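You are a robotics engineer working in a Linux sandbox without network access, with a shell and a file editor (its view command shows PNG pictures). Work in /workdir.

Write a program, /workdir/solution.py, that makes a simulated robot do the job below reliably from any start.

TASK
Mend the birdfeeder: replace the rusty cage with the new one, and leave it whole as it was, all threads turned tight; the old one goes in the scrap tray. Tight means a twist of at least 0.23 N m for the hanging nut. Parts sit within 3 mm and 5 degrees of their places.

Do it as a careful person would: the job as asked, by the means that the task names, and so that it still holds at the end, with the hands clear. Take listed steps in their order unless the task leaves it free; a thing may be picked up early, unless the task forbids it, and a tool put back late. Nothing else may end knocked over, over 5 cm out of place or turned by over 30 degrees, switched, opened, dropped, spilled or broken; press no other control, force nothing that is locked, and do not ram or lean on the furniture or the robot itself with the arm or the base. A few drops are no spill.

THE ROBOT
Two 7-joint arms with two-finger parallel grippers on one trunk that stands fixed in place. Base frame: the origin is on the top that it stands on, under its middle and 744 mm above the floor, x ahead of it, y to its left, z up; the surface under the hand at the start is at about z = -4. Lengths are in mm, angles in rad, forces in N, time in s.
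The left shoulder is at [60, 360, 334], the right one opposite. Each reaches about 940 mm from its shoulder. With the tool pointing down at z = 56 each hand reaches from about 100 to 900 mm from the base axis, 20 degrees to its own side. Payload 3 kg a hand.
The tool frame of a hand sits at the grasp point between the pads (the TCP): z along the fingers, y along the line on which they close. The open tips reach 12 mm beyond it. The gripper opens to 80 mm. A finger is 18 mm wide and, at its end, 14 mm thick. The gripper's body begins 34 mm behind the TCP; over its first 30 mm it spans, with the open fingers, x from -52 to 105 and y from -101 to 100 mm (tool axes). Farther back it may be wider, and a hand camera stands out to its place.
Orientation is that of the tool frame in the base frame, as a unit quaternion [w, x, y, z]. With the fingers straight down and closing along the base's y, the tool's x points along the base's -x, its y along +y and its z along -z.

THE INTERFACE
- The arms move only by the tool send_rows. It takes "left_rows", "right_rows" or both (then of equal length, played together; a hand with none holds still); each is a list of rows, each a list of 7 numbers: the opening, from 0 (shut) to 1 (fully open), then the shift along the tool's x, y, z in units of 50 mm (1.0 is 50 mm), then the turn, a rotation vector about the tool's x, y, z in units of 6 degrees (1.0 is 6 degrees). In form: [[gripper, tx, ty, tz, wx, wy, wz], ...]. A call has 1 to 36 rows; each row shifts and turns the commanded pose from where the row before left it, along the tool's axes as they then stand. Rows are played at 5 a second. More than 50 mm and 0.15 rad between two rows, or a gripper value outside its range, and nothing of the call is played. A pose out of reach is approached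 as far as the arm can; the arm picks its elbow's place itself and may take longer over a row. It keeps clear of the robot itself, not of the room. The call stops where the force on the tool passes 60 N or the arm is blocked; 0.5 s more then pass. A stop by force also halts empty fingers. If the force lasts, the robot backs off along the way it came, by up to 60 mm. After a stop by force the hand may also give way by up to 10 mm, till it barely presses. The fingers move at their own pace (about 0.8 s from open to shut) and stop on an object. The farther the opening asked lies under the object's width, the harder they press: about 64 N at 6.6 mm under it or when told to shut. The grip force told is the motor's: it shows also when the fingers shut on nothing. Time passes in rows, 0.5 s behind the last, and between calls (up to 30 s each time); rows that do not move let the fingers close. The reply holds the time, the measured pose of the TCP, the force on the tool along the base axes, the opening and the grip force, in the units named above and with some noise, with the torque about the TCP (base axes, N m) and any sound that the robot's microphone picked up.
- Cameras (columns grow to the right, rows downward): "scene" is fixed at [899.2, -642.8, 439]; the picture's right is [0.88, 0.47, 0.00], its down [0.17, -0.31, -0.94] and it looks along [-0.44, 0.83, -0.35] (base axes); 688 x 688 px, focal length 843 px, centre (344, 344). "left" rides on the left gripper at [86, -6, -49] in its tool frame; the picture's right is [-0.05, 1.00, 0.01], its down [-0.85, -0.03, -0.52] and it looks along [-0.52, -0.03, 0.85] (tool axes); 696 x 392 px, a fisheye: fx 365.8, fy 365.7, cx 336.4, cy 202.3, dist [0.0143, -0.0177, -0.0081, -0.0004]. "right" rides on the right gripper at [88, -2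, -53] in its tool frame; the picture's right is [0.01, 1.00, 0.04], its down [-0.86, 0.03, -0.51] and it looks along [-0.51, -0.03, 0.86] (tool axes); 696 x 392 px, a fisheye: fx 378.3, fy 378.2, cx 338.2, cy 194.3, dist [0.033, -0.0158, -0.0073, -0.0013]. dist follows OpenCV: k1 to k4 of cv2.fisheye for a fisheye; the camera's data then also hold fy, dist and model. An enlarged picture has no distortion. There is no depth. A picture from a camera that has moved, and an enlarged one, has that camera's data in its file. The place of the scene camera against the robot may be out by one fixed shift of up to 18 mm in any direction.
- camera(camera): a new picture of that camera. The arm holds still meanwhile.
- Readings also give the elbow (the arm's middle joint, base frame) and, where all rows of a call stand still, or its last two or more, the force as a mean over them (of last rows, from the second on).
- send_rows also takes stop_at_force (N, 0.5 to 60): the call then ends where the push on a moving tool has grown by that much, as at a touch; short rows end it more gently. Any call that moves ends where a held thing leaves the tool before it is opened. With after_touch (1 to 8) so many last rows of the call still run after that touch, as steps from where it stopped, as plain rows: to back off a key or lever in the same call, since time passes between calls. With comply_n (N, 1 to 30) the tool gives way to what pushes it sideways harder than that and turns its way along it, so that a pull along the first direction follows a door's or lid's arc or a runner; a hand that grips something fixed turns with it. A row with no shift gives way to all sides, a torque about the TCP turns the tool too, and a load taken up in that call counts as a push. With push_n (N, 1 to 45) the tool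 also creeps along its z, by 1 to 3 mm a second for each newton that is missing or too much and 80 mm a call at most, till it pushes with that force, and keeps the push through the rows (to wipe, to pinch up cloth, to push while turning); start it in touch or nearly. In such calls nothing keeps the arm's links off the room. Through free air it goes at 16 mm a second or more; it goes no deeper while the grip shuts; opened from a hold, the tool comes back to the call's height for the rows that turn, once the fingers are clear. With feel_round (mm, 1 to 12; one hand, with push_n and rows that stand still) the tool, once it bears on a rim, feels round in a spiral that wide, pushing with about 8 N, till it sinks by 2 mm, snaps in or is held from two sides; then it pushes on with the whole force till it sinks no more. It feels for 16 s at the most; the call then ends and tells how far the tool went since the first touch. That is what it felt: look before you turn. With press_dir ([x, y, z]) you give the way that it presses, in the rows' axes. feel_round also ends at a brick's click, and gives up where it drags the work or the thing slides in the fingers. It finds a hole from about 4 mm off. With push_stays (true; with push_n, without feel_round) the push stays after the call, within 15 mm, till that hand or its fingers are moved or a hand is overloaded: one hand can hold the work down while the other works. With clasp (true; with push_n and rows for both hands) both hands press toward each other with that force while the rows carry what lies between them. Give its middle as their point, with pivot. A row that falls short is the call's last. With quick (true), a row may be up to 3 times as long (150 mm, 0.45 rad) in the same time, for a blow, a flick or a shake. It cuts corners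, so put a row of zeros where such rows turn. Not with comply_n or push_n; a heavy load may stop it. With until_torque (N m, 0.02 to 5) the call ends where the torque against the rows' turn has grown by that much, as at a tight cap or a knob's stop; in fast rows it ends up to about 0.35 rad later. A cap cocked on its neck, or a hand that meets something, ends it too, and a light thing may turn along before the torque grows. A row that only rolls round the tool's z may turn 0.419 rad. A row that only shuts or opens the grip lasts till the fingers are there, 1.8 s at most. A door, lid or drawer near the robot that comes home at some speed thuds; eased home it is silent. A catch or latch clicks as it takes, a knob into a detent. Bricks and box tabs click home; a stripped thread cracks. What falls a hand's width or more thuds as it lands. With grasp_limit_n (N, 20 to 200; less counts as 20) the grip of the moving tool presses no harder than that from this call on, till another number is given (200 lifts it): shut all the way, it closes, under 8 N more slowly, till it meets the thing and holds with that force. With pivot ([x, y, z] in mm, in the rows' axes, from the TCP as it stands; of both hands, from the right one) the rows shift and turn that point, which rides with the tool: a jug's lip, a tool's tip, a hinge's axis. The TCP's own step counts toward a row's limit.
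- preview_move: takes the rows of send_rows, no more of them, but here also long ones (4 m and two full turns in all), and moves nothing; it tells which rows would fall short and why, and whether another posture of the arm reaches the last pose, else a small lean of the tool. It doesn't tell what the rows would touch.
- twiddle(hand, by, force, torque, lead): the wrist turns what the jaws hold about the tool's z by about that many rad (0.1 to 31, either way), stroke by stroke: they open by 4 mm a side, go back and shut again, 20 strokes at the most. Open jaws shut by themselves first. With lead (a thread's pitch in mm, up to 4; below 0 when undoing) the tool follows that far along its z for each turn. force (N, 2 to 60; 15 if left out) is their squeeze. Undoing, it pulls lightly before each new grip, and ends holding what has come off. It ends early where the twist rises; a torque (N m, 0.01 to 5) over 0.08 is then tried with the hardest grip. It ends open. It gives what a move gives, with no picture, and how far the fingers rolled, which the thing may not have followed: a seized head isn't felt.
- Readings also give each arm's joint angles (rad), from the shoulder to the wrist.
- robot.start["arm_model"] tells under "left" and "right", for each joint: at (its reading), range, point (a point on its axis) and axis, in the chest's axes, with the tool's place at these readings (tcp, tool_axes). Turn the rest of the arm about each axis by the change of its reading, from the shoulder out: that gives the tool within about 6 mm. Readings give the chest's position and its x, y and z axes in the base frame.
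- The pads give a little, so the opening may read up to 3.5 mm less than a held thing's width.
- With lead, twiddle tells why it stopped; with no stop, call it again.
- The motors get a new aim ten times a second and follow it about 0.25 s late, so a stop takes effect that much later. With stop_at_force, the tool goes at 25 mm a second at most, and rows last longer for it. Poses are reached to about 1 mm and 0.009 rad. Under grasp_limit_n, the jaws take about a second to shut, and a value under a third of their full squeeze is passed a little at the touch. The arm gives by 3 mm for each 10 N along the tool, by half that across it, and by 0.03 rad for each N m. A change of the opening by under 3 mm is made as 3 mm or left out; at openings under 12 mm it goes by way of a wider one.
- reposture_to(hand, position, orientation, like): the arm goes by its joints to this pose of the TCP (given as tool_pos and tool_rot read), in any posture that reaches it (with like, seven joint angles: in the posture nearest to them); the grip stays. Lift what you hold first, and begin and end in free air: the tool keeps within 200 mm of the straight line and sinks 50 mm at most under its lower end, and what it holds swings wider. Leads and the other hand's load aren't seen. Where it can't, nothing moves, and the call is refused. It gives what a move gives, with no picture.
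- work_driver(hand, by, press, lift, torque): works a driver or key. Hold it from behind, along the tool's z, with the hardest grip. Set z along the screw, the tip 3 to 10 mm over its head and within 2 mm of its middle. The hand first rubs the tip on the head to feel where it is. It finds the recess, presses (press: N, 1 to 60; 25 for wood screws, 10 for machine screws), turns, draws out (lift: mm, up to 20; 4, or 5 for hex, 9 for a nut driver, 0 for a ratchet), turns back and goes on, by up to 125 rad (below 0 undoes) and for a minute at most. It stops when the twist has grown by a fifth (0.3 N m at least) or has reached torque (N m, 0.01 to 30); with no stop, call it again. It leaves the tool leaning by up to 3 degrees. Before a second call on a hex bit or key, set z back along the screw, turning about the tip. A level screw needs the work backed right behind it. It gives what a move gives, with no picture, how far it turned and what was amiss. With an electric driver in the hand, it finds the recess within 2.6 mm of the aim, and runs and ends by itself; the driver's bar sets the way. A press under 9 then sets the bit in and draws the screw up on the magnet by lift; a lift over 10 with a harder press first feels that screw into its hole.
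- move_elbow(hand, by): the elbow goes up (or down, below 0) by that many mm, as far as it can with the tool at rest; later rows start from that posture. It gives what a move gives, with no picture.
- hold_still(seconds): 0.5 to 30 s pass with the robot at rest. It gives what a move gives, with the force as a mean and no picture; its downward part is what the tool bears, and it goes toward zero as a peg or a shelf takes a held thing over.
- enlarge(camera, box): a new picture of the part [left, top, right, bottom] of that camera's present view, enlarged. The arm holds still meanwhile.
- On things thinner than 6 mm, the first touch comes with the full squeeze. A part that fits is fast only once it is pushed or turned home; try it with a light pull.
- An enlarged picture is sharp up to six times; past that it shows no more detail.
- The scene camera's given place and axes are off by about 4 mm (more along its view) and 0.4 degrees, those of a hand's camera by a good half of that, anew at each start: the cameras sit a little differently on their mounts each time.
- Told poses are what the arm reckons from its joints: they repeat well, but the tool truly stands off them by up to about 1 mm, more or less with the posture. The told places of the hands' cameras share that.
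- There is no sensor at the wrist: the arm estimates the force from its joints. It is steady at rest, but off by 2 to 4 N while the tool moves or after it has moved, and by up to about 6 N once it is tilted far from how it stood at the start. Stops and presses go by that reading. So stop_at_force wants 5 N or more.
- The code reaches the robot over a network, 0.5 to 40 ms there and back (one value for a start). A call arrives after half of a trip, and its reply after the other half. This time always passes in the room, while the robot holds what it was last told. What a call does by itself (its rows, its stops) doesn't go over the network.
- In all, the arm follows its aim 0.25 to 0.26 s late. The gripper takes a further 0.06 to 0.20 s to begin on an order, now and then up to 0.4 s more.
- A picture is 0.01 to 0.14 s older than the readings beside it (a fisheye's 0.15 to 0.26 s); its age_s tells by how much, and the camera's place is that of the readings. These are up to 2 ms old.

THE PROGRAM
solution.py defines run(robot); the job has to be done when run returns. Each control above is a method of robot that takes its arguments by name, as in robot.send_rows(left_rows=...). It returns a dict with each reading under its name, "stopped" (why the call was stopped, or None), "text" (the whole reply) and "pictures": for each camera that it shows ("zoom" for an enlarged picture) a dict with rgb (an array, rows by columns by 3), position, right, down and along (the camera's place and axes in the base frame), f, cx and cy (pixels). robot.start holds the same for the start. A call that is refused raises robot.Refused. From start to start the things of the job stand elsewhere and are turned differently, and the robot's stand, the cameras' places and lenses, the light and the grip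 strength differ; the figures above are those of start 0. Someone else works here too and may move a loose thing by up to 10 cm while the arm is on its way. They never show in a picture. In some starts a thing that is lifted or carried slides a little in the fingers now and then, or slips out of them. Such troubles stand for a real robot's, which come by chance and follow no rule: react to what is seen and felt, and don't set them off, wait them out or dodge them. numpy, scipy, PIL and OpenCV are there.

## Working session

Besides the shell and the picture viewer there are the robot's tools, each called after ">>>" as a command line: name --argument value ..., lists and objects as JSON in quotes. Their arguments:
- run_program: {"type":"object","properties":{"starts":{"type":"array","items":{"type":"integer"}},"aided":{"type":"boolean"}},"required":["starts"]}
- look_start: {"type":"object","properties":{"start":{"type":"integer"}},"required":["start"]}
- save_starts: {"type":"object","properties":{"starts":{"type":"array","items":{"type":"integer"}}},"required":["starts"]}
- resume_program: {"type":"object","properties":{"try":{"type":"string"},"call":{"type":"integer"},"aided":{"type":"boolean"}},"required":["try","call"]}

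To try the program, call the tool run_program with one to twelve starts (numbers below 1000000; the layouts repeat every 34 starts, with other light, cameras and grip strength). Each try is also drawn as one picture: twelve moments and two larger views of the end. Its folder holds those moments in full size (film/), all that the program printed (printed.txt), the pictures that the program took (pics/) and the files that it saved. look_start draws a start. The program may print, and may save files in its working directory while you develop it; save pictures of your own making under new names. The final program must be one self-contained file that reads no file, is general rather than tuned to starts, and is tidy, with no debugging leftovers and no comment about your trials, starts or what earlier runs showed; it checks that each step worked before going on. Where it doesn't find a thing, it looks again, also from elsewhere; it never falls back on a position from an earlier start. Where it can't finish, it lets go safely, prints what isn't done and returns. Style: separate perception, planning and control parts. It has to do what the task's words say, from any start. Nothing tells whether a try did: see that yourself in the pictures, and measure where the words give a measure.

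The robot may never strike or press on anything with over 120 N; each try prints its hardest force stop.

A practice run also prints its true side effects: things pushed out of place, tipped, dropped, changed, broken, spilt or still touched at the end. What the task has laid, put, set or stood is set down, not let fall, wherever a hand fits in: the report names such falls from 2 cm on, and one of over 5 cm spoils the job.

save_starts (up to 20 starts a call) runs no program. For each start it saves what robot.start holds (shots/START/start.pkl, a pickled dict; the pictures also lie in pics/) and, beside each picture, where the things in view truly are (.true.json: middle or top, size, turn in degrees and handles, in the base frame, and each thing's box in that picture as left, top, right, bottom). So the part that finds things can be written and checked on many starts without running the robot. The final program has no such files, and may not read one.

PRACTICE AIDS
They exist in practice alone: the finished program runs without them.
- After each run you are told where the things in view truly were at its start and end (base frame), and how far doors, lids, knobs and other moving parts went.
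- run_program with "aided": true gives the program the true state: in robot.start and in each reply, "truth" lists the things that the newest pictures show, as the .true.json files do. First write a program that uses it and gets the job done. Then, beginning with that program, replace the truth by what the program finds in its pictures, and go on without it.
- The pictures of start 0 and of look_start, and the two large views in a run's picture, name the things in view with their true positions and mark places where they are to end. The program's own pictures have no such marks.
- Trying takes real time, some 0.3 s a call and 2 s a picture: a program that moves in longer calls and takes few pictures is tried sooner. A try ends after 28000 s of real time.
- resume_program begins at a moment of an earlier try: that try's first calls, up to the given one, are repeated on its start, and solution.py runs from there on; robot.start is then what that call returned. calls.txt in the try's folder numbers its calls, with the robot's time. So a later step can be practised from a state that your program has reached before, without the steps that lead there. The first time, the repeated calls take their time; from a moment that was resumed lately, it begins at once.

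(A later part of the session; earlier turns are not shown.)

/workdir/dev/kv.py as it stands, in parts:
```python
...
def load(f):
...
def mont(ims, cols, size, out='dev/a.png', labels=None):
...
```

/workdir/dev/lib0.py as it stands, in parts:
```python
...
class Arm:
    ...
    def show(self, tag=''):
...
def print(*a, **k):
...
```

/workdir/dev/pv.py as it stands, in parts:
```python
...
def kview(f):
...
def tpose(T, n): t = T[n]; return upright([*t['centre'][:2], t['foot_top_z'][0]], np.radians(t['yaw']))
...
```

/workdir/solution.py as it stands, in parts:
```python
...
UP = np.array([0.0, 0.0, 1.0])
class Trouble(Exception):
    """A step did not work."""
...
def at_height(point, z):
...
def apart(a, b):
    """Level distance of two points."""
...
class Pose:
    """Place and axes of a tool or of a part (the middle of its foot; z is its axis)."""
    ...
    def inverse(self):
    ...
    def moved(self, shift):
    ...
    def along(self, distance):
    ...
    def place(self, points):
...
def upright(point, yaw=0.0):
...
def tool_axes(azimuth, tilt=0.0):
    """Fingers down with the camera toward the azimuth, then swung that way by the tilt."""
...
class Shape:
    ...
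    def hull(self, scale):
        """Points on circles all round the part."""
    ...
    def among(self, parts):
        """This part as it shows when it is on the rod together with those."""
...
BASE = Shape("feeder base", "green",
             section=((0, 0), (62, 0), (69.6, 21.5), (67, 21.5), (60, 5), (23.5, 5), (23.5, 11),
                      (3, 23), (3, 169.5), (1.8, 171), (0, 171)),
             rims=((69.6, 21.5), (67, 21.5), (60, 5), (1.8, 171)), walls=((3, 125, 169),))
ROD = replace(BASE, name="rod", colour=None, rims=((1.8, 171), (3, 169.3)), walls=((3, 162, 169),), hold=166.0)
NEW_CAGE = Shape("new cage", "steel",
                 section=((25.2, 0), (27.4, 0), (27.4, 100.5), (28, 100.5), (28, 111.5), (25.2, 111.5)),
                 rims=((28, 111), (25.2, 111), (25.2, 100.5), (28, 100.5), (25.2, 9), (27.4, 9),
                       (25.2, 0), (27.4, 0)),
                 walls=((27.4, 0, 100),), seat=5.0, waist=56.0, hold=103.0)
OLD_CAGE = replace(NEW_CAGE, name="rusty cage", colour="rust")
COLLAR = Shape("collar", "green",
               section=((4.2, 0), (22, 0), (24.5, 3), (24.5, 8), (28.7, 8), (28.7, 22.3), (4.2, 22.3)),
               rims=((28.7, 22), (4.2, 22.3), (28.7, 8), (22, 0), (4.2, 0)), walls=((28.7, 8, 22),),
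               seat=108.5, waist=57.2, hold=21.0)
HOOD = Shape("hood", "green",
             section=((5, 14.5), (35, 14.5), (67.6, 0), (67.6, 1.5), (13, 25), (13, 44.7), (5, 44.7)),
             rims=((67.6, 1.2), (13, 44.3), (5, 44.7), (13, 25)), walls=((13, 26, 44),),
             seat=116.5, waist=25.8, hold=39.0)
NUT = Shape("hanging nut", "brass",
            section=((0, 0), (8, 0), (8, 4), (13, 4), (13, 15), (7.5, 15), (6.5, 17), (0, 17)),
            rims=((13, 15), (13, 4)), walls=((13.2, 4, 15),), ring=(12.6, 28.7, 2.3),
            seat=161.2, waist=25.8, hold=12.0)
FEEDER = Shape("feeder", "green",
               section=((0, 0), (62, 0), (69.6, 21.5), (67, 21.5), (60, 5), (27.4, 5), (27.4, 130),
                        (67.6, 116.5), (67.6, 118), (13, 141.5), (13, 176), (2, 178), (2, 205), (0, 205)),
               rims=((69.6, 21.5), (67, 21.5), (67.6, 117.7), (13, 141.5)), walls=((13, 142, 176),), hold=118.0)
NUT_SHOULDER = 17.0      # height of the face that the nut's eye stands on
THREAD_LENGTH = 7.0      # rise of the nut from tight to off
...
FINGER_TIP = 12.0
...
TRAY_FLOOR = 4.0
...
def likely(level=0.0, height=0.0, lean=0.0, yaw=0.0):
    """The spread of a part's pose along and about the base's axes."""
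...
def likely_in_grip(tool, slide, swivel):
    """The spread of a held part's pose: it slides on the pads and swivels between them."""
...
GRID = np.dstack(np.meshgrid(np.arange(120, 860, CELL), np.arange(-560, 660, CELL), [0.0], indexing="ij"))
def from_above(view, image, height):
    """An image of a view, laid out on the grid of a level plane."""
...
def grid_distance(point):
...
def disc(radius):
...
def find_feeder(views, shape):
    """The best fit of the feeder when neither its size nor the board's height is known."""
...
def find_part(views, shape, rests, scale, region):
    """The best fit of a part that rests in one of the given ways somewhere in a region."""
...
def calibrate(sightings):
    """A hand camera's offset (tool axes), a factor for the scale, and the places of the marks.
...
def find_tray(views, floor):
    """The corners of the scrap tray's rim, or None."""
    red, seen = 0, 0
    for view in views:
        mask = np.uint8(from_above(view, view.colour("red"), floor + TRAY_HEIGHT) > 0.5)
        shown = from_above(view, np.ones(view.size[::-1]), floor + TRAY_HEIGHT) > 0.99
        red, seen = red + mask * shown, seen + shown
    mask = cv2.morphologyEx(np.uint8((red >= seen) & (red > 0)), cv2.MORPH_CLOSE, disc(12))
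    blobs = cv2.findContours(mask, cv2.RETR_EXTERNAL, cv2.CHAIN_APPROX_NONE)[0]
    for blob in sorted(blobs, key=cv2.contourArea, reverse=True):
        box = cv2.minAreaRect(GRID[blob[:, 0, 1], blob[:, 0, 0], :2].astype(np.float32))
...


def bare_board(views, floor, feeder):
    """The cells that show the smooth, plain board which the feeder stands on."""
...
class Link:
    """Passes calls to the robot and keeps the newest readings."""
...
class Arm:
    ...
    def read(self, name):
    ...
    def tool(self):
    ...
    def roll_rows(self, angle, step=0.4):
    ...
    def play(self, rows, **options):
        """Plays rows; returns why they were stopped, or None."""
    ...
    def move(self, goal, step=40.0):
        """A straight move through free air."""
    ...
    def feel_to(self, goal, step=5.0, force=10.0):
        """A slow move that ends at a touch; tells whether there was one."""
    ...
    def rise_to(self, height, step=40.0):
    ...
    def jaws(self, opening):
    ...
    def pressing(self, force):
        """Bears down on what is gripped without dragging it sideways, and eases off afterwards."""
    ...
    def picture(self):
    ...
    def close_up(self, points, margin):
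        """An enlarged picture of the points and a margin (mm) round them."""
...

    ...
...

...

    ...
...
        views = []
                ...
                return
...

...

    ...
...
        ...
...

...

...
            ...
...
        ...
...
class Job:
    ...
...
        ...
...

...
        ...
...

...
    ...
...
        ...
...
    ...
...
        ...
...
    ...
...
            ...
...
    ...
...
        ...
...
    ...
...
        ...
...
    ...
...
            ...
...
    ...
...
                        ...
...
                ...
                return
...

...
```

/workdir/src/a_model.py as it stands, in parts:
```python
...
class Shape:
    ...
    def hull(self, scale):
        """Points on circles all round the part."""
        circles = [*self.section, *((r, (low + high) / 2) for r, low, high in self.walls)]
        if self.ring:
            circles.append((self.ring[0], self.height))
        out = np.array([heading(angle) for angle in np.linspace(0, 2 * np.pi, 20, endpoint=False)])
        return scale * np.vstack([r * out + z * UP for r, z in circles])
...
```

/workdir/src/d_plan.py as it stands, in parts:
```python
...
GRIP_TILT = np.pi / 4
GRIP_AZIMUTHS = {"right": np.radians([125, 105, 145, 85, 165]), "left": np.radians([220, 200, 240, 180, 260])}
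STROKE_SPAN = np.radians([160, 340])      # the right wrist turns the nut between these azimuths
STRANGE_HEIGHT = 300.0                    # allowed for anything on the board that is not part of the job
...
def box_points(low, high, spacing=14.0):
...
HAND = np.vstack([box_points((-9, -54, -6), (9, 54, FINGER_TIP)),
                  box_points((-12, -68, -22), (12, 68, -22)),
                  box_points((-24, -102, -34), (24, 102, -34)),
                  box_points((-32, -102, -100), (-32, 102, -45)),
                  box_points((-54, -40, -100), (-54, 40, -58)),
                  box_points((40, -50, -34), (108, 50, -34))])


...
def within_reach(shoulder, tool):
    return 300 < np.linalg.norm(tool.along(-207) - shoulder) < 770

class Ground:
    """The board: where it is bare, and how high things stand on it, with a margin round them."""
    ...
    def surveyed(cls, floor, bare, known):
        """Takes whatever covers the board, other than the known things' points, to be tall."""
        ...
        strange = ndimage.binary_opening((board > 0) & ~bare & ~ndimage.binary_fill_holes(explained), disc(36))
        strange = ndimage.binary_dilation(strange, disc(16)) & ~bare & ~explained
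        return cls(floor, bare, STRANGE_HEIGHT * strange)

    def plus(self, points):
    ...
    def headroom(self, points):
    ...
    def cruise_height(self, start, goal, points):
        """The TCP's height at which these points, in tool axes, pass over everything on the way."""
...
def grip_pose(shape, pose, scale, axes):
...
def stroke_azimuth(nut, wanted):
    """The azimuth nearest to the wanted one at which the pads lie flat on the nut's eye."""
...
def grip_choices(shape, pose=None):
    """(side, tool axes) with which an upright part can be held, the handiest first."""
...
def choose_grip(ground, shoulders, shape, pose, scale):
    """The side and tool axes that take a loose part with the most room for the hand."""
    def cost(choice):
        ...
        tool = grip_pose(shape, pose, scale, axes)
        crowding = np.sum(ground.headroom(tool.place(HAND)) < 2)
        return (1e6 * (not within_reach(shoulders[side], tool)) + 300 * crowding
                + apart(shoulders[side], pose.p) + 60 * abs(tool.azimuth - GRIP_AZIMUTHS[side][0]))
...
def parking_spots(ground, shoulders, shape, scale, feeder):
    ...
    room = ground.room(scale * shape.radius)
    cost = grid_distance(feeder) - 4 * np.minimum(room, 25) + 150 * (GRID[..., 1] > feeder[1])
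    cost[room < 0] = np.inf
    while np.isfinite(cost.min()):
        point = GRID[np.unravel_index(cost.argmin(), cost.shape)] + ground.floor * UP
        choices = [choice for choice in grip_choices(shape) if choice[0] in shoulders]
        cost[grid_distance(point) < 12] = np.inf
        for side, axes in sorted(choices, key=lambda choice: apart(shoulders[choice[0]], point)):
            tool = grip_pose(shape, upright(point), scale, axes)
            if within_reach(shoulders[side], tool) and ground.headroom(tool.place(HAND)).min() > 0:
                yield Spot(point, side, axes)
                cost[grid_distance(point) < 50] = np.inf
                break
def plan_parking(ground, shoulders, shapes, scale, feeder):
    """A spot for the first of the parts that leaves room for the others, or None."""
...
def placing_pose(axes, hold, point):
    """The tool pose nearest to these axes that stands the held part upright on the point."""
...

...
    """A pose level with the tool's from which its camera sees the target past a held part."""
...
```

```bash
cd /workdir && ls src && cat > src/f_job.py <<'E'

# ======================================================================================
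# The job
# ======================================================================================

GOOD_FIT = 0.45
LOOK_DOWN = tool_axes(np.pi, 0.58)
OVERVIEWS = [{"left": (540, 290, 410), "right": (540, -130, 410)},
             {"left": (640, 150, 400), "right": (600, -300, 400)},
             {"left": (560, 420, 400), "right": (450, -20, 400)}]
ASIDE = {"left": (520, 450, 410), "right": (520, -330, 410)}


class Workbench:
    """What is known of the things on the board, and the looks that keep it up to date."""

    def __init__(self, robot):
        link = Link(robot)
        self.arms = {side: Arm(link, side) for side in ("left", "right")}
        self.shoulders = {side: arm.shoulder for side, arm in self.arms.items()}
        self.stack = [BASE, OLD_CAGE, COLLAR, HOOD, NUT]      # the parts that are together
        self.poses = {}
        self.scale = self.floor = self.tray = self.board = None

    def known_points(self, without=None):
        points = [pose.place(part.hull(self.scale)) for part, pose in self.poses.items() if part is not without]
        if self.tray is not None:
            points += [np.linspace(a, b, 14) for a, b in zip(np.linspace(*self.tray[:2], 14),
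                                                             np.linspace(*self.tray[:1:-1], 14))]
        return np.vstack(points)

    def ground(self, without=None):
        return self.board.plus(self.known_points(without))

    def seat(self, part):
        return at_height(self.poses[BASE].p, self.floor + self.scale * part.seat)

    def note(self, part, pose):
        if part in self.stack:
            for other in self.stack:
                old = self.poses[other]
                self.poses[other] = Pose(at_height(pose.p, old.p[2]), old.R)
        self.poses[part] = pose

    def note_feeder(self, point, scale):
        self.floor, self.scale = point[2], scale
        for part in self.stack:
            self.poses[part] = upright(point + scale * part.seat * UP)

    def travel(self, arm, goal, come_down=True):
        """Goes up, across over everything, and down."""
        points = np.vstack([HAND, arm.hold.place(arm.held.hull(self.scale))]) if arm.held else HAND
        height = self.ground().cruise_height(arm.tool, goal, points) if self.board else goal.p[2]
        if apart(arm.tool.p, goal.p) < 15:
            height = min(height, max(arm.tool.p[2], goal.p[2]))
        arm.rise_to(height)
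        arm.move(Pose(at_height(goal.p, max(height, goal.p[2])), goal.R))
        if come_down and height > goal.p[2] + 0.5:
            arm.move(goal, 25)

    def take_arm(self, side):
        """That arm, with the other one out of its way."""
        for other, arm in self.arms.items():
            if other != side and apart(arm.tool.p, ASIDE[other]) > 10:
                self.travel(arm, Pose(np.array(ASIDE[other], float), LOOK_DOWN))
        return self.arms[side]

    def overview(self, places):
        for side, arm in sorted(self.arms.items(), key=lambda item: -apart(item[1].tool.p, ASIDE[item[0]])):
            self.travel(arm, Pose(np.array(places[side], float), LOOK_DOWN))
        return [arm.picture() for arm in self.arms.values()]

    def survey(self):
        """Finds everything anew, from further places if need be."""
        views = []
        for places in OVERVIEWS:
            views += self.overview(places)
            missing = self.find_things(views)
            if not missing:
                return
        raise Trouble(f"the {missing} is not to be seen")

    def find_things(self, views):
        """Updates the places from these views; returns the name of a thing that they don't show."""
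        if not self.poses:
            fit = find_feeder(views, FEEDER)
            if fit is None or fit.quality < GOOD_FIT:
                return FEEDER.name
            self.note_feeder(fit.pose.p, fit.scale)
        else:
            shape = FEEDER if HOOD in self.stack else BASE.among(self.stack)
            pose = self.find_again(views, shape, self.poses[BASE], grid_distance(self.poses[BASE].p) < 200)
            if pose is None:
                return FEEDER.name
            self.note(BASE, pose)
        self.tray = find_tray(views, self.floor)
        if self.tray is None:
            return "scrap tray"
        bare = bare_board(views, self.floor, self.poses[BASE].p)
        if not bare.any():
            return "board"
        self.board = Ground.surveyed(self.floor, bare, self.known_points())
        region = ~ndimage.binary_erosion(self.board.heights > 0, disc(24)) & (grid_distance(self.poses[BASE].p) > 30)
        for part in (NEW_CAGE, OLD_CAGE, HOOD, COLLAR, NUT):
            if part not in self.stack and all(arm.held is not part for arm in self.arms.values()):
                pose = self.find_again(views, part, self.poses.get(part), region)
                if pose is None:
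                    return part.name
                self.poses[part] = pose
        self.board = Ground.surveyed(self.floor, bare, self.known_points())
        return None

    def find_again(self, views, shape, last, region):
        if last is not None:
            fit = fit_part(views, shape, last, self.scale, likely(3, 2, yaw=0.1))
            if fit.quality > GOOD_FIT and apart(fit.pose.p, last.p) < 8:
                return last
        rests = [upright(self.floor * UP, yaw) for yaw in (np.arange(4) * np.pi / 4 if shape.ring else [0])]
        fit = find_part(views, shape, rests, self.scale, region)
        return fit.pose if fit and fit.quality > GOOD_FIT else None

    def measure(self, arm, part, spread):
        """The pose of a part from a close-up of where it should be."""
        guess = self.poses[part]
        view = arm.close_up(guess.place(part.hull(self.scale)), 12)
        fit = fit_part([view], part.among(self.stack) if part in self.stack else part, guess, self.scale, spread)
        if fit.quality < GOOD_FIT:
            raise Trouble(f"the {part.name} is not where it was")
        self.note(part, fit.pose)
        return fit.pose

    def sight(self, arm, part, axes, yaw=0.15):
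        """Goes over a part with open fingers and measures its pose."""
        top = self.poses[part].along(self.scale * part.height)
        self.travel(arm, Pose(top + UP * (25 + 40 * np.hypot(*axes[:2, 2])), axes))
        return self.measure(arm, part, likely(5, 3, yaw=yaw))

    def calibrate_cameras(self):
        """Measures the parts' size and how the cameras sit, by looking at the feeder from all sides."""
        arm = self.take_arm("right")
        azimuth = GRIP_AZIMUTHS["right"][0]
        self.sight(arm, NUT, tool_axes(azimuth, GRIP_TILT), yaw=1.0)
        top, sightings = self.poses[NUT].along(self.scale * NUT.height), []
        brim = replace(HOOD, rims=HOOD.rims[:1], walls=()).among(self.stack)
        looks = [(azimuth, GRIP_TILT, -70), (azimuth, GRIP_TILT, 70)]
        looks += [(angle, 0, 0) for angle in np.linspace(*STROKE_SPAN, 3)]
        for angle, tilt, aside in looks:
            axes = tool_axes(angle, tilt)
            self.travel(arm, Pose(top + 30 * UP + aside * axes[:, 1], axes))
            view = arm.close_up(np.vstack([self.poses[part].place(part.hull(self.scale)) for part in (HOOD, NUT)]), 8)
            fits = [fit_part([view], shape, self.poses[part], self.scale, likely(6, 4, yaw=0.1))
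                    for shape, part in ((brim, HOOD), (NUT, NUT))]
            if min(fit.quality for fit in fits) < GOOD_FIT:
                raise Trouble("the feeder is not where it was")
            sightings.append((view, [fit.pose.p for fit in fits]))
        offset, factor, (hood, nut), miss = calibrate(sightings)
        if miss > 1.5:
            raise Trouble("the views of the feeder do not agree")
        arm.camera_offset = arm.camera_offset + offset
        self.note_feeder(hood - factor * self.scale * HOOD.seat * UP, factor * self.scale)
        self.poses[NUT] = Pose(nut, fits[1].pose.R)
        arm = self.take_arm("left")
        axes = tool_axes(GRIP_AZIMUTHS["left"][0], GRIP_TILT)
        self.travel(arm, Pose(top + 40 * UP, axes))
        fit = fit_part([arm.close_up(self.poses[HOOD].place(HOOD.hull(self.scale)), 10)],
                       brim, self.poses[HOOD], self.scale, likely(4, 4))
        if fit.quality < GOOD_FIT or np.linalg.norm(fit.pose.p - hood) > 12:
            raise Trouble("the feeder is not where it was")
        arm.camera_offset = arm.camera_offset + (hood - fit.pose.p) @ axes


class Job:
    def __init__(self, robot):
        self.bench = Workbench(robot)

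    # Carrying parts

    def pick(self, part, side, axes):
        """Takes a part and lifts it clear; returns the arm."""
        bench, scale = self.bench, self.bench.scale
        arm = bench.take_arm(side)
        arm.jaws(min(1.0, (scale * part.waist + 28) / 80))
        pose = bench.sight(arm, part, axes)
        if part.ring:
            axes = tool_axes(stroke_azimuth(pose, arm.tool.azimuth))
        grip = grip_pose(part, pose, scale, axes)
        arm.move(Pose(at_height(grip.p, arm.tool.p[2]), axes))
        if arm.feel_to(grip):
            raise Trouble(f"the hand met something on its way to the {part.name}")
        if apart(bench.measure(arm, part, likely(2, 1, yaw=0.05)).p, pose.p) > 3:
            raise Trouble(f"the {part.name} has been moved")
        arm.jaws(0.0)
        if abs(arm.width - scale * part.waist + 1) > 4:
            raise Trouble(f"the fingers did not close on the {part.name}")
        arm.held, arm.hold = part, arm.tool.inverse() @ bench.poses.pop(part)
        lift = 25.0
        if part in bench.stack:
            bench.stack.remove(part)
            lift = bench.floor + scale * BASE.height + 15 - pose.p[2]
        arm.rise_to(arm.tool.p[2] + 10, 2.5)
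        arm.rise_to(grip.p[2] + lift, 12)
        self.check_hold(arm)
        return arm

    def check_hold(self, arm):
        """Measures how the part sits in the fingers."""
        part, scale, guess = arm.held, self.bench.scale, arm.tool @ arm.hold
        view = arm.close_up(guess.place(part.hull(scale)), 10)
        fit = max((fit_part([view], part, guess, scale, likely_in_grip(arm.tool, slide, swivel))
                   for slide, swivel in ((2, 0.04), (5, 0.15))), key=lambda fit: fit.quality)
        if fit.quality < GOOD_FIT:
            raise Trouble(f"the {part.name} does not show in the fingers")
        arm.hold = arm.tool.inverse() @ fit.pose

    def lower(self, arm, axes, point, entry):
        """Lowers the held part from the entry height till it bears; returns how far above the point."""
        self.bench.travel(arm, placing_pose(axes, arm.hold, at_height(point, entry + 15)))
        self.check_hold(arm)
        goal = placing_pose(arm.tool.R, arm.hold, point)
        arm.move(goal.moved(UP * (entry - point[2] + 8)), 10)
        if not arm.feel_to(goal.moved(UP * (entry - point[2] - 6)), 1.5, 6) and entry > point[2] + 20:
            arm.feel_to(goal.moved(12 * UP), 4, 8)
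        for _ in range(2):
            if arm.tool.p[2] > goal.p[2] + 0.7:
                arm.feel_to(goal.moved(-6 * UP), 1.0, 6)
        return arm.tool.p[2] - goal.p[2]

    def let_go(self, arm):
        part = arm.held
        self.bench.poses[part] = upright((arm.tool @ arm.hold).p, (arm.tool @ arm.hold).yaw)
        arm.jaws(min(1.0, (arm.width + 24) / 80))
        arm.rise_to(arm.tool.p[2] + 55, 15)
        return self.bench.measure(arm, part, likely(2, 2, 0.03, 0.1))

    def set_down(self, arm, axes, point):
        if self.lower(arm, axes, point, point[2]) > 4:
            raise Trouble(f"the {arm.held.name} met something above its place")
        self.let_go(arm)

    def park(self, part, later):
        bench = self.bench
        bench.survey()
        ground = bench.ground().plus(at_height(bench.tray.mean(0), bench.floor + TRAY_FLOOR) + OLD_CAGE.hull(bench.scale))
        spot = plan_parking(ground, bench.shoulders, [part, *later], bench.scale, bench.poses[BASE].p)
        if spot is None:
            raise Trouble(f"there is no room for the {part.name}")
        axes = next(axes for side, axes in grip_choices(part, bench.poses[part]) if side == spot.side)
        self.set_down(self.pick(part, spot.side, axes), spot.axes, spot.point)

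    def scrap(self, part):
        bench = self.bench
        axes = tool_axes(GRIP_AZIMUTHS["right"][0], GRIP_TILT)
        arm = self.pick(part, "right", axes)
        bench.travel(arm, peek_pose(arm.tool, arm.mount, arm.shoulder, bench.tray.mean(0), 170), come_down=False)
        tray = find_tray([arm.picture()], bench.floor)
        if tray is None:
            raise Trouble("the scrap tray is not where it was")
        bench.tray = tray
        self.set_down(arm, axes, at_height(tray.mean(0), bench.floor + TRAY_FLOOR))

    def find_rod(self, arm):
        """The rod's tip, seen past the held part."""
        bench = self.bench
        tip = bench.poses[BASE].along(bench.scale * BASE.height)
        if arm.held is NUT:
            bench.travel(arm, placing_pose(tool_axes(STROKE_SPAN[1]), arm.hold, tip + 25 * UP))
            hood = bench.measure(arm, HOOD, likely(5, 2))
            guess = upright(hood.p - bench.scale * HOOD.seat * UP)
            view = arm.close_up(guess.along(bench.scale * BASE.height)[None], 15)
            fit = fit_part([view], ROD.among(bench.stack), guess, bench.scale, likely(1.2, 0.2))
            if fit.quality < 0.3:
                raise Trouble("the rod's tip does not show")
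            bench.poses[BASE] = fit.pose
        else:
            above = placing_pose(tool_axes(GRIP_AZIMUTHS[arm.side][0], GRIP_TILT), arm.hold, tip + 20 * UP)
            bench.travel(arm, peek_pose(above, arm.mount, arm.shoulder, tip, 125), come_down=False)
            bench.measure(arm, BASE, likely(5, 1))
        return bench.poses[BASE].along(bench.scale * BASE.height)

    def fit_on(self, part):
        bench = self.bench
        arm = self.pick(part, *choose_grip(bench.ground(part), bench.shoulders, part, bench.poses[part], bench.scale))
        tip = self.find_rod(arm)
        seat = bench.seat(part) + (THREAD_LENGTH * UP if part is NUT else 0)
        if self.lower(arm, arm.tool.R, seat, tip[2] - bench.scale * part.section[0][1]) > 2:
            raise Trouble(f"the {part.name} does not go down to its seat")
        if part is NUT:
            with arm.pressing(8):
                arm.play(arm.roll_rows(np.pi, 0.3), push_n=8)
        bench.stack.append(part)
        self.let_go(arm)

    # Turning the nut

    def grip_eye(self, azimuth):
        """Grips the nut's eye with the wrist near that azimuth; returns the nut's height over its seat."""
        bench = self.bench
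        arm = bench.take_arm("right")
        arm.jaws(0.55)
        azimuth = stroke_azimuth(bench.poses[NUT], azimuth)
        if apart(arm.tool.p, bench.poses[NUT].p) < 10:
            arm.rise_to(bench.poses[NUT].p[2] + bench.scale * NUT.height + 25, 20)
            arm.play(arm.roll_rows(arm.tool.azimuth - azimuth))
        nut = bench.sight(arm, NUT, tool_axes(azimuth))
        grip = Pose(nut.along(bench.scale * NUT_SHOULDER + FINGER_TIP + 1), tool_axes(stroke_azimuth(nut, azimuth)))
        if arm.feel_to(grip) and arm.tool.p[2] > grip.p[2] + 3:
            raise Trouble("the hand met something on its way to the nut's eye")
        arm.jaws(0.0)
        if not 2 < arm.width < 9:
            raise Trouble("the fingers did not close on the nut's eye")
        return nut.p[2] - bench.seat(NUT)[2]

    def release_eye(self, arm):
        arm.jaws(0.55)
        self.bench.poses[NUT] = upright(self.bench.poses[NUT].p, arm.tool.azimuth)

    def undo_nut(self):
        arm, gaps = self.bench.arms["right"], []
        while sum(gap > THREAD_LENGTH - 1.5 for gap in gaps) < 5:
            if len(gaps) > 26:
                raise Trouble("the hanging nut does not come up its thread")
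            gaps.append(self.grip_eye(STROKE_SPAN[0] + 0.9))
            force = 45 if len(gaps) < 3 or gaps[-1] < 1 else 10
            with arm.pressing(force):
                arm.play(arm.roll_rows(arm.tool.azimuth - STROKE_SPAN[1], 0.2 if force > 10 else 0.4), push_n=force)
            self.release_eye(arm)

    def tighten_nut(self):
        arm, torques = self.bench.arms["right"], []
        for _ in range(26):
            gap = self.grip_eye(STROKE_SPAN[1] - 0.9)
            if gap > 1.7:
                with arm.pressing(10):
                    arm.play(arm.roll_rows(arm.tool.azimuth - STROKE_SPAN[0]), push_n=10)
            else:
                with arm.pressing(45):
                    while arm.tool.azimuth > STROKE_SPAN[0] and not is_tight(torques):
                        arm.play(arm.roll_rows(0.12), push_n=45)
                        torques.append(arm.read("wrist_torque")[2])
            self.release_eye(arm)
            if is_tight(torques):
                arm.rise_to(arm.tool.p[2] + 45, 10)
                return
        raise Trouble("the hanging nut does not get tight")

    def run(self):
        bench = self.bench
        bench.survey()
        bench.calibrate_cameras()
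        self.undo_nut()
        self.park(NUT, [HOOD, COLLAR])
        self.park(HOOD, [COLLAR])
        self.park(COLLAR, [])
        self.scrap(OLD_CAGE)
        for part in (NEW_CAGE, COLLAR, HOOD, NUT):
            bench.survey()
            self.fit_on(part)
        self.tighten_nut()
        bench.survey()


def is_tight(torques):
    """Whether the wrist's noisy readings show a twist well over what the nut needs."""
    return len(torques) >= 2 and min(torques[-2:]) > 0.5 or len(torques) >= 10 and np.mean(torques[-10:]) > 0.38


def run(robot):
    Job(robot).run()
E
python3 - <<'E'
s=open('/workdir/src/d_plan.py').read()
s=s.replace("def peek_pose(tool, mount, shoulder, target):","def peek_pose(tool, mount, shoulder, target, distance):").replace("    distance = max(0.6 * (eye[2] - target[2]), 125)\n","")
open('/workdir/src/d_plan.py','w').write(s)
E
cat > dev/harness.py <<'E'

# ---- development harness (logging only) ----
import pickle, traceback, builtins, time as _time
np.set_printoptions(precision=1, suppress=True, linewidth=200)
_S = dict(n=0, t=0.0, T={}, fits=0)
def log(*a):
    with open('log.txt', 'a') as f: builtins.print(f"[{_S['n']} {_S['t']:.0f}]", *a, file=f)
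def _dump(x):
    with open('notes.pkl', 'ab') as f: pickle.dump(x, f)
_NAMES = {'feeder': 'feeder base', 'rod': 'feeder base', 'collar': 'green collar', 'hood': 'green hood'}
_call = Link.call
def _c(self, name, **kw):
    _S['n'] += 1
    r = _call(self, name, **kw); _S['t'] = self.readings['time']
    if r.get('pictures'):
        t = r.get('truth') or []; t = t['things'] if isinstance(t, dict) else t
        for x in t:
            o = _S['T'].get(x['name'])
            if o and 'centre' in x and apart(o['centre'], x['centre']) > 4: log('   truth', x['name'], o['centre'], '->', x['centre'], 'tilt', x['tilt'])
            _S['T'][x['name']] = x
        for p in r['pictures'].values(): p['call'] = _S['n']; p['T'] = dict(_S['T'])
    else:
        side = 'left' if 'left_rows' in kw else 'right'; R = self.readings
        opts = {k: v for k, v in kw.items() if 'rows' not in k}
        with open('moves.txt', 'a') as f:
            builtins.print(_S['n'], _S['t'], side, len(kw.get(side + '_rows', [])), opts, *[list(np.round(R[f'{side}_{k}'], 2).tolist()) for k in ('tool_pos', 'wrist_force', 'wrist_torque')], R[side + '_grip_width'], R[side + '_grip_force'], r['stopped'], file=f)
        extra = [l for l in r['text'].split('\n') if l and not l.startswith(('left', 'right', 'chest', 'time', 'done', 'played')) and 'as much as was asked' not in l]
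        if extra: log('   text', extra)
    return r
Link.call = _c
_fit = fit_part
def fit_part(views, shape, guess, scale, spread, scale_spread=0.0):
    F = _fit(views, shape, guess, scale, spread, scale_spread); _S['fits'] += 1
    t = views[-1].data.get('T', {}).get(_NAMES.get(shape.name, shape.name)); e = ''
    if t:
        c = F.pose.along(F.scale * (BASE.height if shape.name == 'feeder' else shape.height) / 2)
        e = f"err {c - t['centre']} tilt {t['tilt']}" + (f" yaw {(np.degrees(F.pose.yaw) - t['yaw'] + 90) % 180 - 90:.0f} by {views[-1].data['T']['feeder base']['yaw']}" if shape.ring else '')
    log(f"   fit{_S['fits']} {shape.name} v{len(views)} {F.pose.p} lean {np.degrees(F.pose.lean):.1f} q {F.quality:.2f} {e}")
    _dump(dict(i=_S['fits'], shape=dict(shape.__dict__), guess=(guess.p, guess.R), pose=(F.pose.p, F.pose.R), scale=F.scale, q=F.quality, spread=spread,
               views=[dict(data={k: x for k, x in v.data.items() if k != 'rgb'}, eye=v.pose.p, hand=(v.hand[0].p, v.hand[0].R, v.hand[1])) for v in views]))
    return F
def _wrap(owner, name):
    f = getattr(owner, name) if owner else globals()[name]
    def g(*a, **k):
        if owner: log('>', name, *[x.name for x in a if isinstance(x, Shape)])
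        try: r = f(*a, **k)
        except Trouble as e:
            log('!', name, repr(e)); raise
        if isinstance(r, (float, np.floating)): log('<', name, round(float(r), 2))
        elif isinstance(r, Spot): log('<', name, r.point, r.side)
        elif name == 'calibrate': log('<', name, r[0], round(r[1], 4), r[2].ravel(), round(r[3], 2), _S['T'].get('feeder base'))
        return r
    if owner: setattr(owner, name, g)
    else: globals()[name] = g
for _n in ('survey', 'calibrate_cameras'): _wrap(Workbench, _n)
for _n, _f in list(vars(Job).items()):
    if callable(_f) and not _n.startswith('_') and _n not in ('release_eye',): _wrap(Job, _n)
for _n in ('calibrate', 'plan_parking'): _wrap(None, _n)
_run = run
def run(robot):
    try: _run(robot)
    except Exception:
        log(traceback.format_exc()); builtins.print('FAILED', traceback.format_exc()[-200:])
    log('END cpu', round(_time.process_time()))
E
cat > dev/mk.sh <<'E'
cd /workdir; python3 - "$@" <<'P'
import glob,sys
parts=[open(f).read().strip('\n') for f in sorted(glob.glob('src/[a-z]_*.py'))+sys.argv[1:]]
open('solution.py','w').write('\n\n\n'.join(parts)+'\n')
P
python3 -c "import solution" && wc -l solution.py
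E
sh dev/mk.sh dev/harness.py
cat > dev/t5.py <<'E'
exec(open('dev/pv.py').read())
import types
ims=[]
_f=fit_part
def fit_part(*a,**k):
    F=_f(*a,**k); print(a[1].name[:4],round(F.quality,2),end=' '); return F
for k in (0,2,4,8,10,11,13,14):
    V=[kview(f) for f in sorted(glob.glob(f'runs/010_start{k}/k00[23]*'))]
    T=V[0].T|V[1].T; s=T['feeder base']['size'][2]/171; b=tpose(T,'feeder base').p
    W=Workbench(types.SimpleNamespace(start=pickle.load(open(f'shots/{k}/start.pkl','rb'))))
    t=time.time(); print(k,W.find_things(V),W.poses[BASE].p-b,round(W.scale-s,3),round(time.time()-t,1))
    g=W.ground().plus(at_height(W.tray.mean(0),W.floor+4)+OLD_CAGE.hull(W.scale)); parts=[NUT,HOOD,COLLAR]; t=time.time(); hands=[]
    side,ax=choose_grip(W.ground(NEW_CAGE),W.shoulders,NEW_CAGE,W.poses[NEW_CAGE],W.scale); print('  cage',side,round(np.degrees(Pose(b,ax).azimuth)),end=' ')
    while parts:
        sp=plan_parking(g,W.shoulders,parts,W.scale,b); print(sp.point.round(),sp.side,round(np.degrees(Pose(b,sp.axes).azimuth)),end=' ')
        hands.append(grip_pose(parts[0],upright(sp.point),W.scale,sp.axes).place(HAND)); g=g.plus(sp.point+parts.pop(0).hull(W.scale))
    print(round(time.time()-t,1))
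    A=[from_above(v,v.rgb,W.floor) for v in V]; im=np.where((GRID[...,1]>b[1])[...,None],A[0],A[1])
    im[...,2]=np.where(g.heights>0,np.minimum(255,130+g.heights),im[...,2]); im=cv2.resize(im.astype(np.uint8),None,fx=2,fy=2)
    for h in hands: cv2.polylines(im,[cv2.convexHull(np.int32((h-GRID[0,0])[:,1::-1]/2))],True,(255,255,0))
    ims.append(im)
mont(ims,3,520)
E
python3 dev/t5.py
```

```text
a_model.py
b_fit.py
c_scene.py
d_plan.py
e_control.py
1274 solution.py
feed 0.55 feed 0.55 feed 0.55 feed 0.56 feed 0.68 feed 0.68 feed 0.66 new  0.67 new  0.44 new  0.16 0 None [-3.02 -0.15 -5.42] 0.019 4.9
  cage left 180 [564. -88.  -1.] right 270 [ 572. -216.   -1.] right 125 [280. -68.  -1.] right 125 0.1
feed 0.61 feed 0.81 feed 0.84 feed 0.82 feed 0.59 feed 0.57 feed 0.53 new  0.67 new  0.0 new  0.9 2 None [ 1.53 -0.6  -2.92] 0.008 4.7
  cage left 260 [420. -20.  -3.] right 225 [512. -64.  -3.] right 125 [ 476. -188.   -3.] right 125 0.2
feed 0.55 feed 0.55 feed 0.64 feed 0.78 feed 0.8 feed 0.71 feed 0.62 new  0.34 new  0.29 new  0.42 4 new cage [ 1.89  0.02 -3.86] 0.005 4.4Traceback (most recent call last):
  File "/workdir/dev/t5.py", line 13, in <module>
    side,ax=choose_grip(W.ground(NEW_CAGE),W.shoulders,NEW_CAGE,W.poses[NEW_CAGE],W.scale); print('  cage',side,round(np.degrees(Pose(b,ax).azimuth)),end=' ')
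                                                                ~~~~~~~^^^^^^^^^^
KeyError: Shape(name='new cage', colour='steel', section=((25.2, 0), (27.4, 0), (27.4, 100.5), (28, 100.5), (28, 111.5), (25.2, 111.5)), rims=((28, 111), (25.2, 111), (25.2, 100.5), (28, 100.5), (25.2, 9), (27.4, 9), (25.2, 0), (27.4, 0)), walls=((27.4, 0, 100),), ring=None, seat=5.0, waist=56.0, hold=103.0, cover=())
```

View /workdir/dev/a.png

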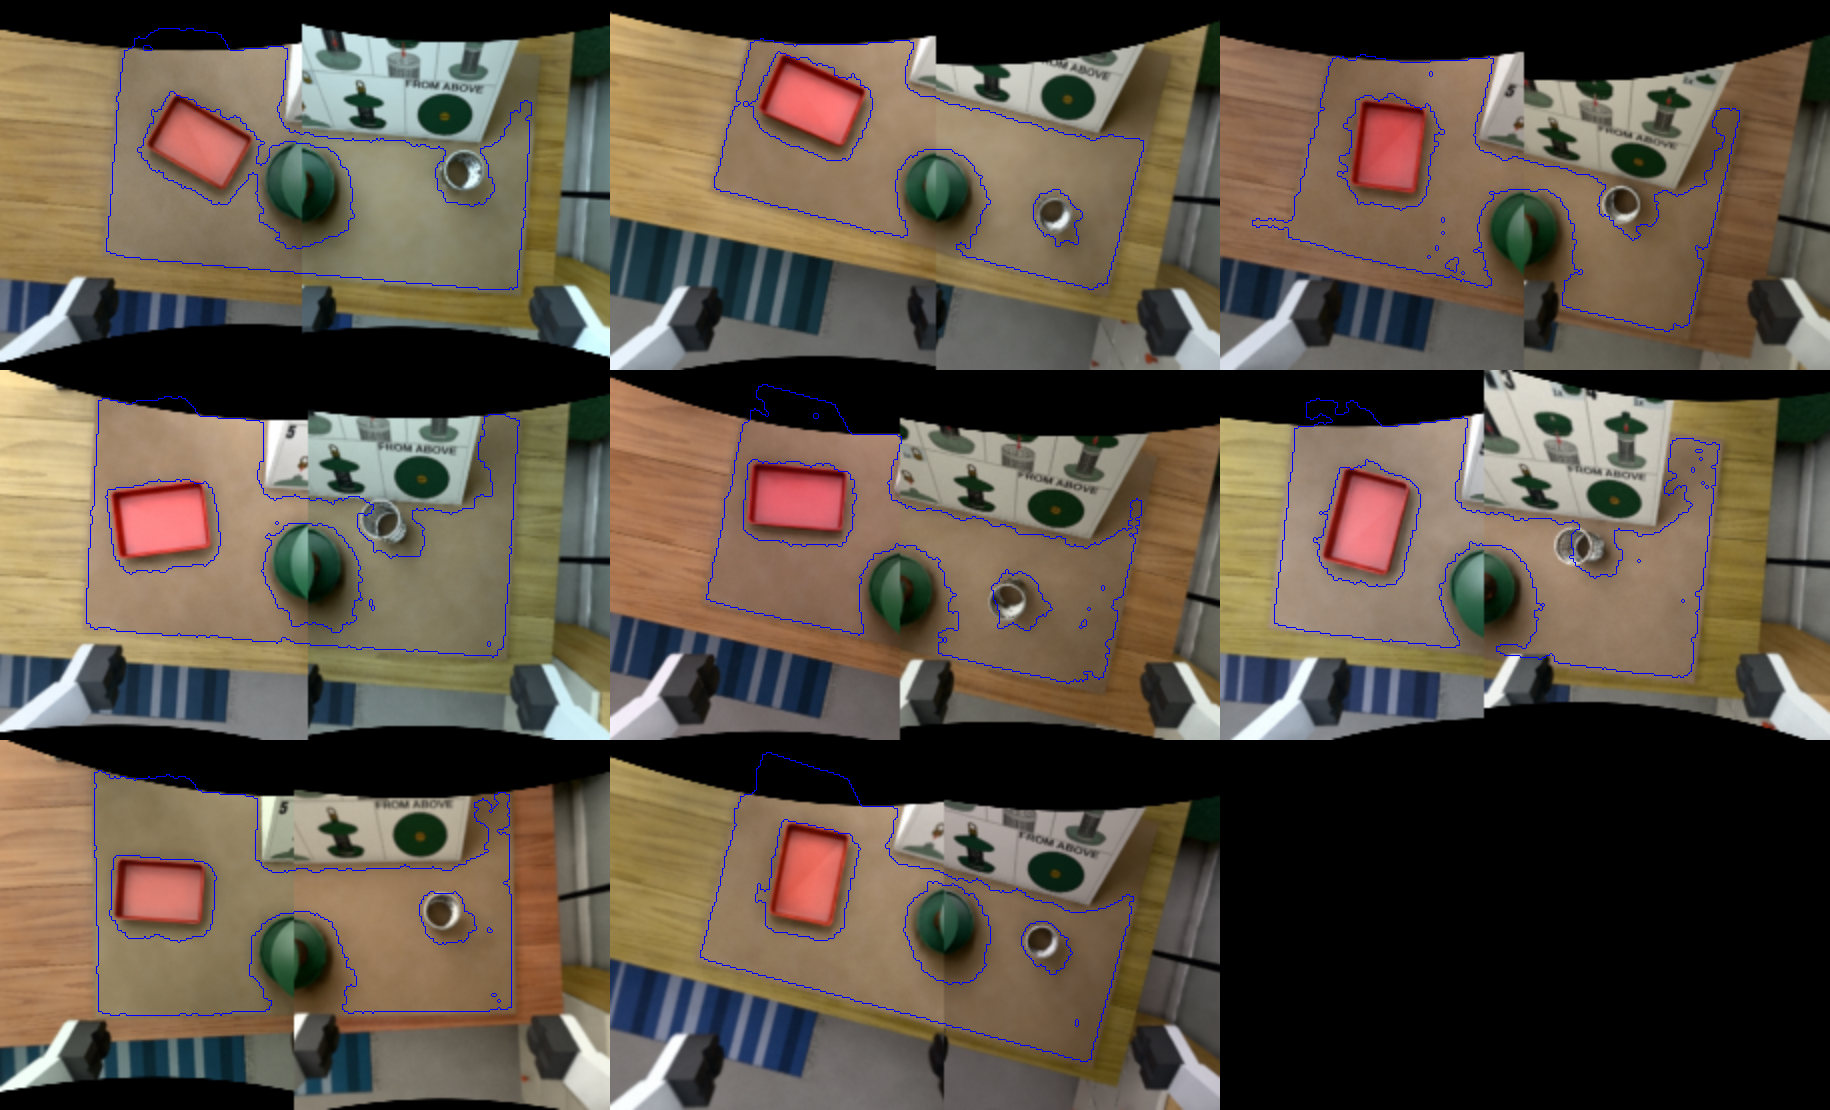

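```bash
cd /workdir && python3 - <<'E'
s=open('src/f_job.py').read()
s=s.replace("region = ~ndimage.binary_erosion(self.board.heights > 0, disc(24)) & (grid_distance(self.poses[BASE].p) > 30)","region = ndimage.binary_dilation(bare, disc(80)) & (grid_distance(self.poses[BASE].p) > 30)")
s=s.replace('''            return "board"
        self.board = Ground.surveyed(self.floor, bare, self.known_points())
''','''            return "board"
''')
open('src/f_job.py','w').write(s)
s=open('dev/t5.py').read()
s=s.replace("print(a[1].name[:4],round(F.quality,2),end=' ')","(a[1] is FEEDER) or print(round(F.quality,2),round(apart(F.pose.p,T['new cage']['centre'])),end='; ')")
open('dev/t5.py','w').write(s)
E
python3 dev/t5.py; wc -l src/*
```

```text
0.67 2; 0.44 358; 0.46 18; 0 None [-3.02 -0.15 -5.42] 0.019 5.0
  cage left 180 [564. -88.  -1.] right 270 [ 572. -216.   -1.] right 125 [280. -68.  -1.] right 125 0.0
0.67 3; 0.54 262; 0.3 267; 2 None [ 1.53 -0.6  -2.92] 0.008 4.9
  cage left 220 [420. -20.  -3.] right 225 [512. -64.  -3.] right 125 [ 476. -188.   -3.] right 125 0.2
0.77 1; 0.29 294; 0.34 646; 4 None [ 1.89  0.02 -3.86] 0.005 4.7
  cage left 200 [572. -88.  -2.] right 270 [ 596. -192.   -2.] right 125 [632. 208.  -2.] left 220 0.2
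0.62 2; 0.52 7; 0.47 15; 8 None [-3.99  3.77 -7.07] 0.017 5.2
  cage right 145 [516. -92.  -8.] right 270 [612. -60.  -8.] right 125 [ 572. -196.   -8.] right 125 0.1
0.7 2; 0.34 179; 0.3 200; 10 None [0.46 3.92 3.77] -0.004 5.3
  cage left 220 [ 556. -112.    7.] right 270 [ 540. -228.    7.] right 125 [ 248. -144.    7.] left 260 0.2
0.73 2; 0.36 576; 0.41 547; 11 None [-1.9   1.95 -1.13] 0.011 4.9
  cage left 180 [ 572. -176.    7.] right 270 [ 604. -268.    7.] right 125 [ 628. -160.    7.] right 165 0.1
0.76 6; 0.0 330; 0.33 210; 13 None [ -1.    -0.55 -10.28] 0.021 4.9
  cage left 220 [ 540. -116.   -8.] right 270 [ 596. -224.   -8.] right 125 [ 616. -100.   -8.] right 165 0.1
0.78 0; 0.0 309; 0.22 316; 14 None [0.23 1.4  3.39] -0.005 4.6
  cage left 200 [484. -28.   5.] right 270 [588.  -8.   5.] right 125 [640.  92.   5.] left 220 0.1
  181 src/a_model.py
  277 src/b_fit.py
  109 src/c_scene.py
  147 src/d_plan.py
  122 src/e_control.py
  367 src/f_job.py
 1203 total
```

View /workdir/dev/a.png

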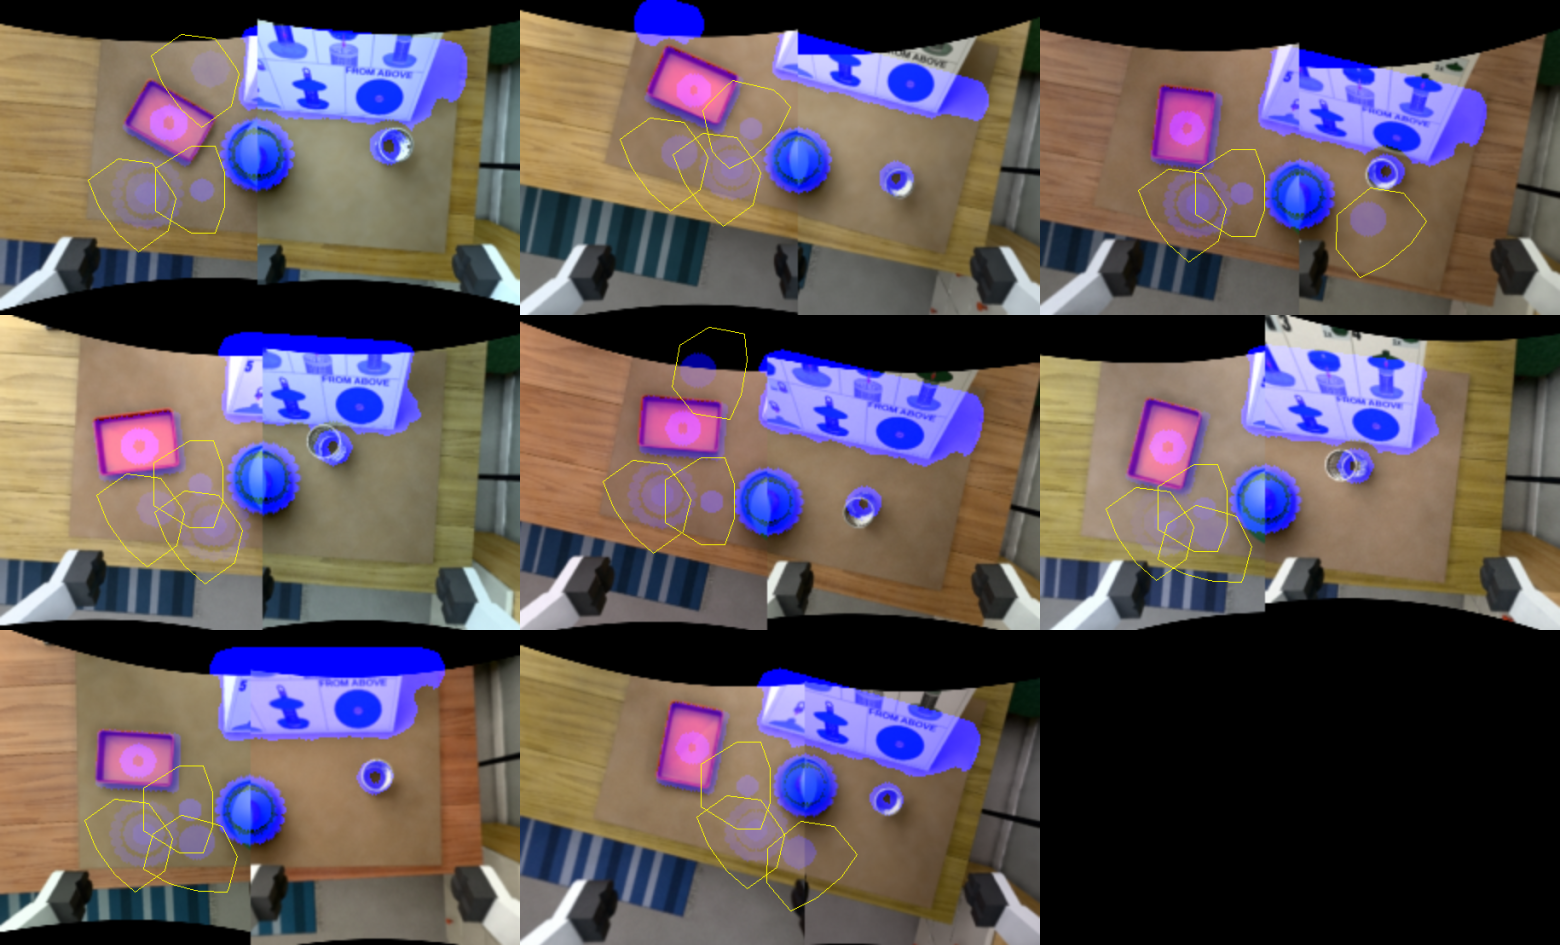

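```bash
cd /workdir && python3 - <<'E'
s=open('src/d_plan.py').read()
s=s.replace('''                  box_points((40, -50, -34), (108, 50, -34))])
''','''                  box_points((-48, -45, -290), (-48, 45, -100)),
                  box_points((40, -50, -34), (108, 50, -34))])
WRIST = -207.0      # where the wrist's joints lie along the tool's z


def arm_points(shoulder, tool):
    """Points under the hand and the forearm."""
    wrist = tool.along(WRIST)
    forearm = box_points((0, -60, 0), (250, 60, 0), 25)
    forearm[:, 2] = 0.3 * np.maximum(forearm[:, 0] - 130, 0) - 75
    return np.vstack([tool.place(HAND), upright(wrist, np.arctan2(*(shoulder - wrist)[1::-1])).place(forearm)])
''')
s=s.replace("tool.along(-207)","tool.along(WRIST)")
s=s.replace('''        strange = ndimage.binary_dilation(strange, disc(16)) & ~bare & ~explained
        return cls(floor, bare, STRANGE_HEIGHT * strange)''','''        behind = np.logical_or.accumulate(ndimage.binary_dilation(strange, disc(16))[::-1])[::-1]
        return cls(floor, bare, STRANGE_HEIGHT * (behind & ~bare & ~explained))''')
s=s.replace('''        crowding = np.sum(ground.headroom(tool.place(HAND)) < 2)
        return (1e6 * (not within_reach(shoulders[side], tool)) + 300 * crowding''','''        crowding = np.sum(ground.headroom(arm_points(shoulders[side], tool)) < 2)
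        return (1e6 * (not within_reach(shoulders[side], tool)) + 30 * crowding''')
s=s.replace('''    cost = grid_distance(feeder) - 4 * np.minimum(room, 25) + 150 * (GRID[..., 1] > feeder[1])
''','''    cost = grid_distance(feeder) - 6 * np.minimum(room, 30) + 2 * np.maximum(feeder[0] - 120 - GRID[..., 0], 0)
''')
s=s.replace('''        choices = [choice for choice in grip_choices(shape) if choice[0] in shoulders]
        cost[grid_distance(point) < 12] = np.inf
        for side, axes in sorted(choices, key=lambda choice: apart(shoulders[choice[0]], point)):
            tool = grip_pose(shape, upright(point), scale, axes)
            if within_reach(shoulders[side], tool) and ground.headroom(tool.place(HAND)).min() > 0:
''','''        cost[grid_distance(point) < 12] = np.inf
        for side, axes in grip_choices(shape):
            tool = grip_pose(shape, upright(point), scale, axes)
            if (side == ("left" if point[1] > feeder[1] else "right") and within_reach(shoulders[side], tool)
                    and ground.headroom(arm_points(shoulders[side], tool)).min() > 0):
''')
open('src/d_plan.py','w').write(s)
s=open('src/a_model.py').read()
s=s.replace("np.linspace(0, 2 * np.pi, 20, endpoint=False)","np.linspace(0, 2 * np.pi, 36, endpoint=False)")
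s=s.replace("circles = [*self.section, *((r, (low + high) / 2) for r, low, high in self.walls)]","circles = [*self.section, *(np.add(self.section[1:], self.section[:-1]) / 2)]")
open('src/a_model.py','w').write(s)
E
python3 dev/t5.py | grep cage; sh dev/mk.sh dev/harness.py
```

```text
  cage left 180 [572. -92.  -1.] right 270 [548. 220.  -1.] left 200 [ 576. -184.   -1.] right 125 0.0
  cage left 220 [504. -48.  -3.] right 270 [592. 224.  -3.] left 180 [ 496. -124.   -3.] right 125 0.4
  cage left 180 [572. -92.  -2.] right 270 [664. 224.  -2.] left 220 [ 596. -172.   -2.] right 125 0.1
  cage right 145 [564. -84.  -8.] right 270 [576. 236.  -8.] left 220 [ 580. -172.   -8.] right 145 0.1
  cage left 180 [ 540. -112.    7.] right 270 [ 540. -228.    7.] right 125 [652. 176.   7.] left 200 0.2
  cage right 165 [ 580. -180.    7.] right 270 [612. 156.   7.] left 220 [ 604. -252.    7.] right 125 0.2
  cage left 200 [ 544. -120.   -8.] right 270 [556. 216.  -8.] left 220 [ 604. -180.   -8.] right 125 0.1
  cage left 180 [476. -20.   5.] right 270 [632. 244.   5.] left 220 [556. -20.   5.] right 145 0.0
1283 solution.py
```

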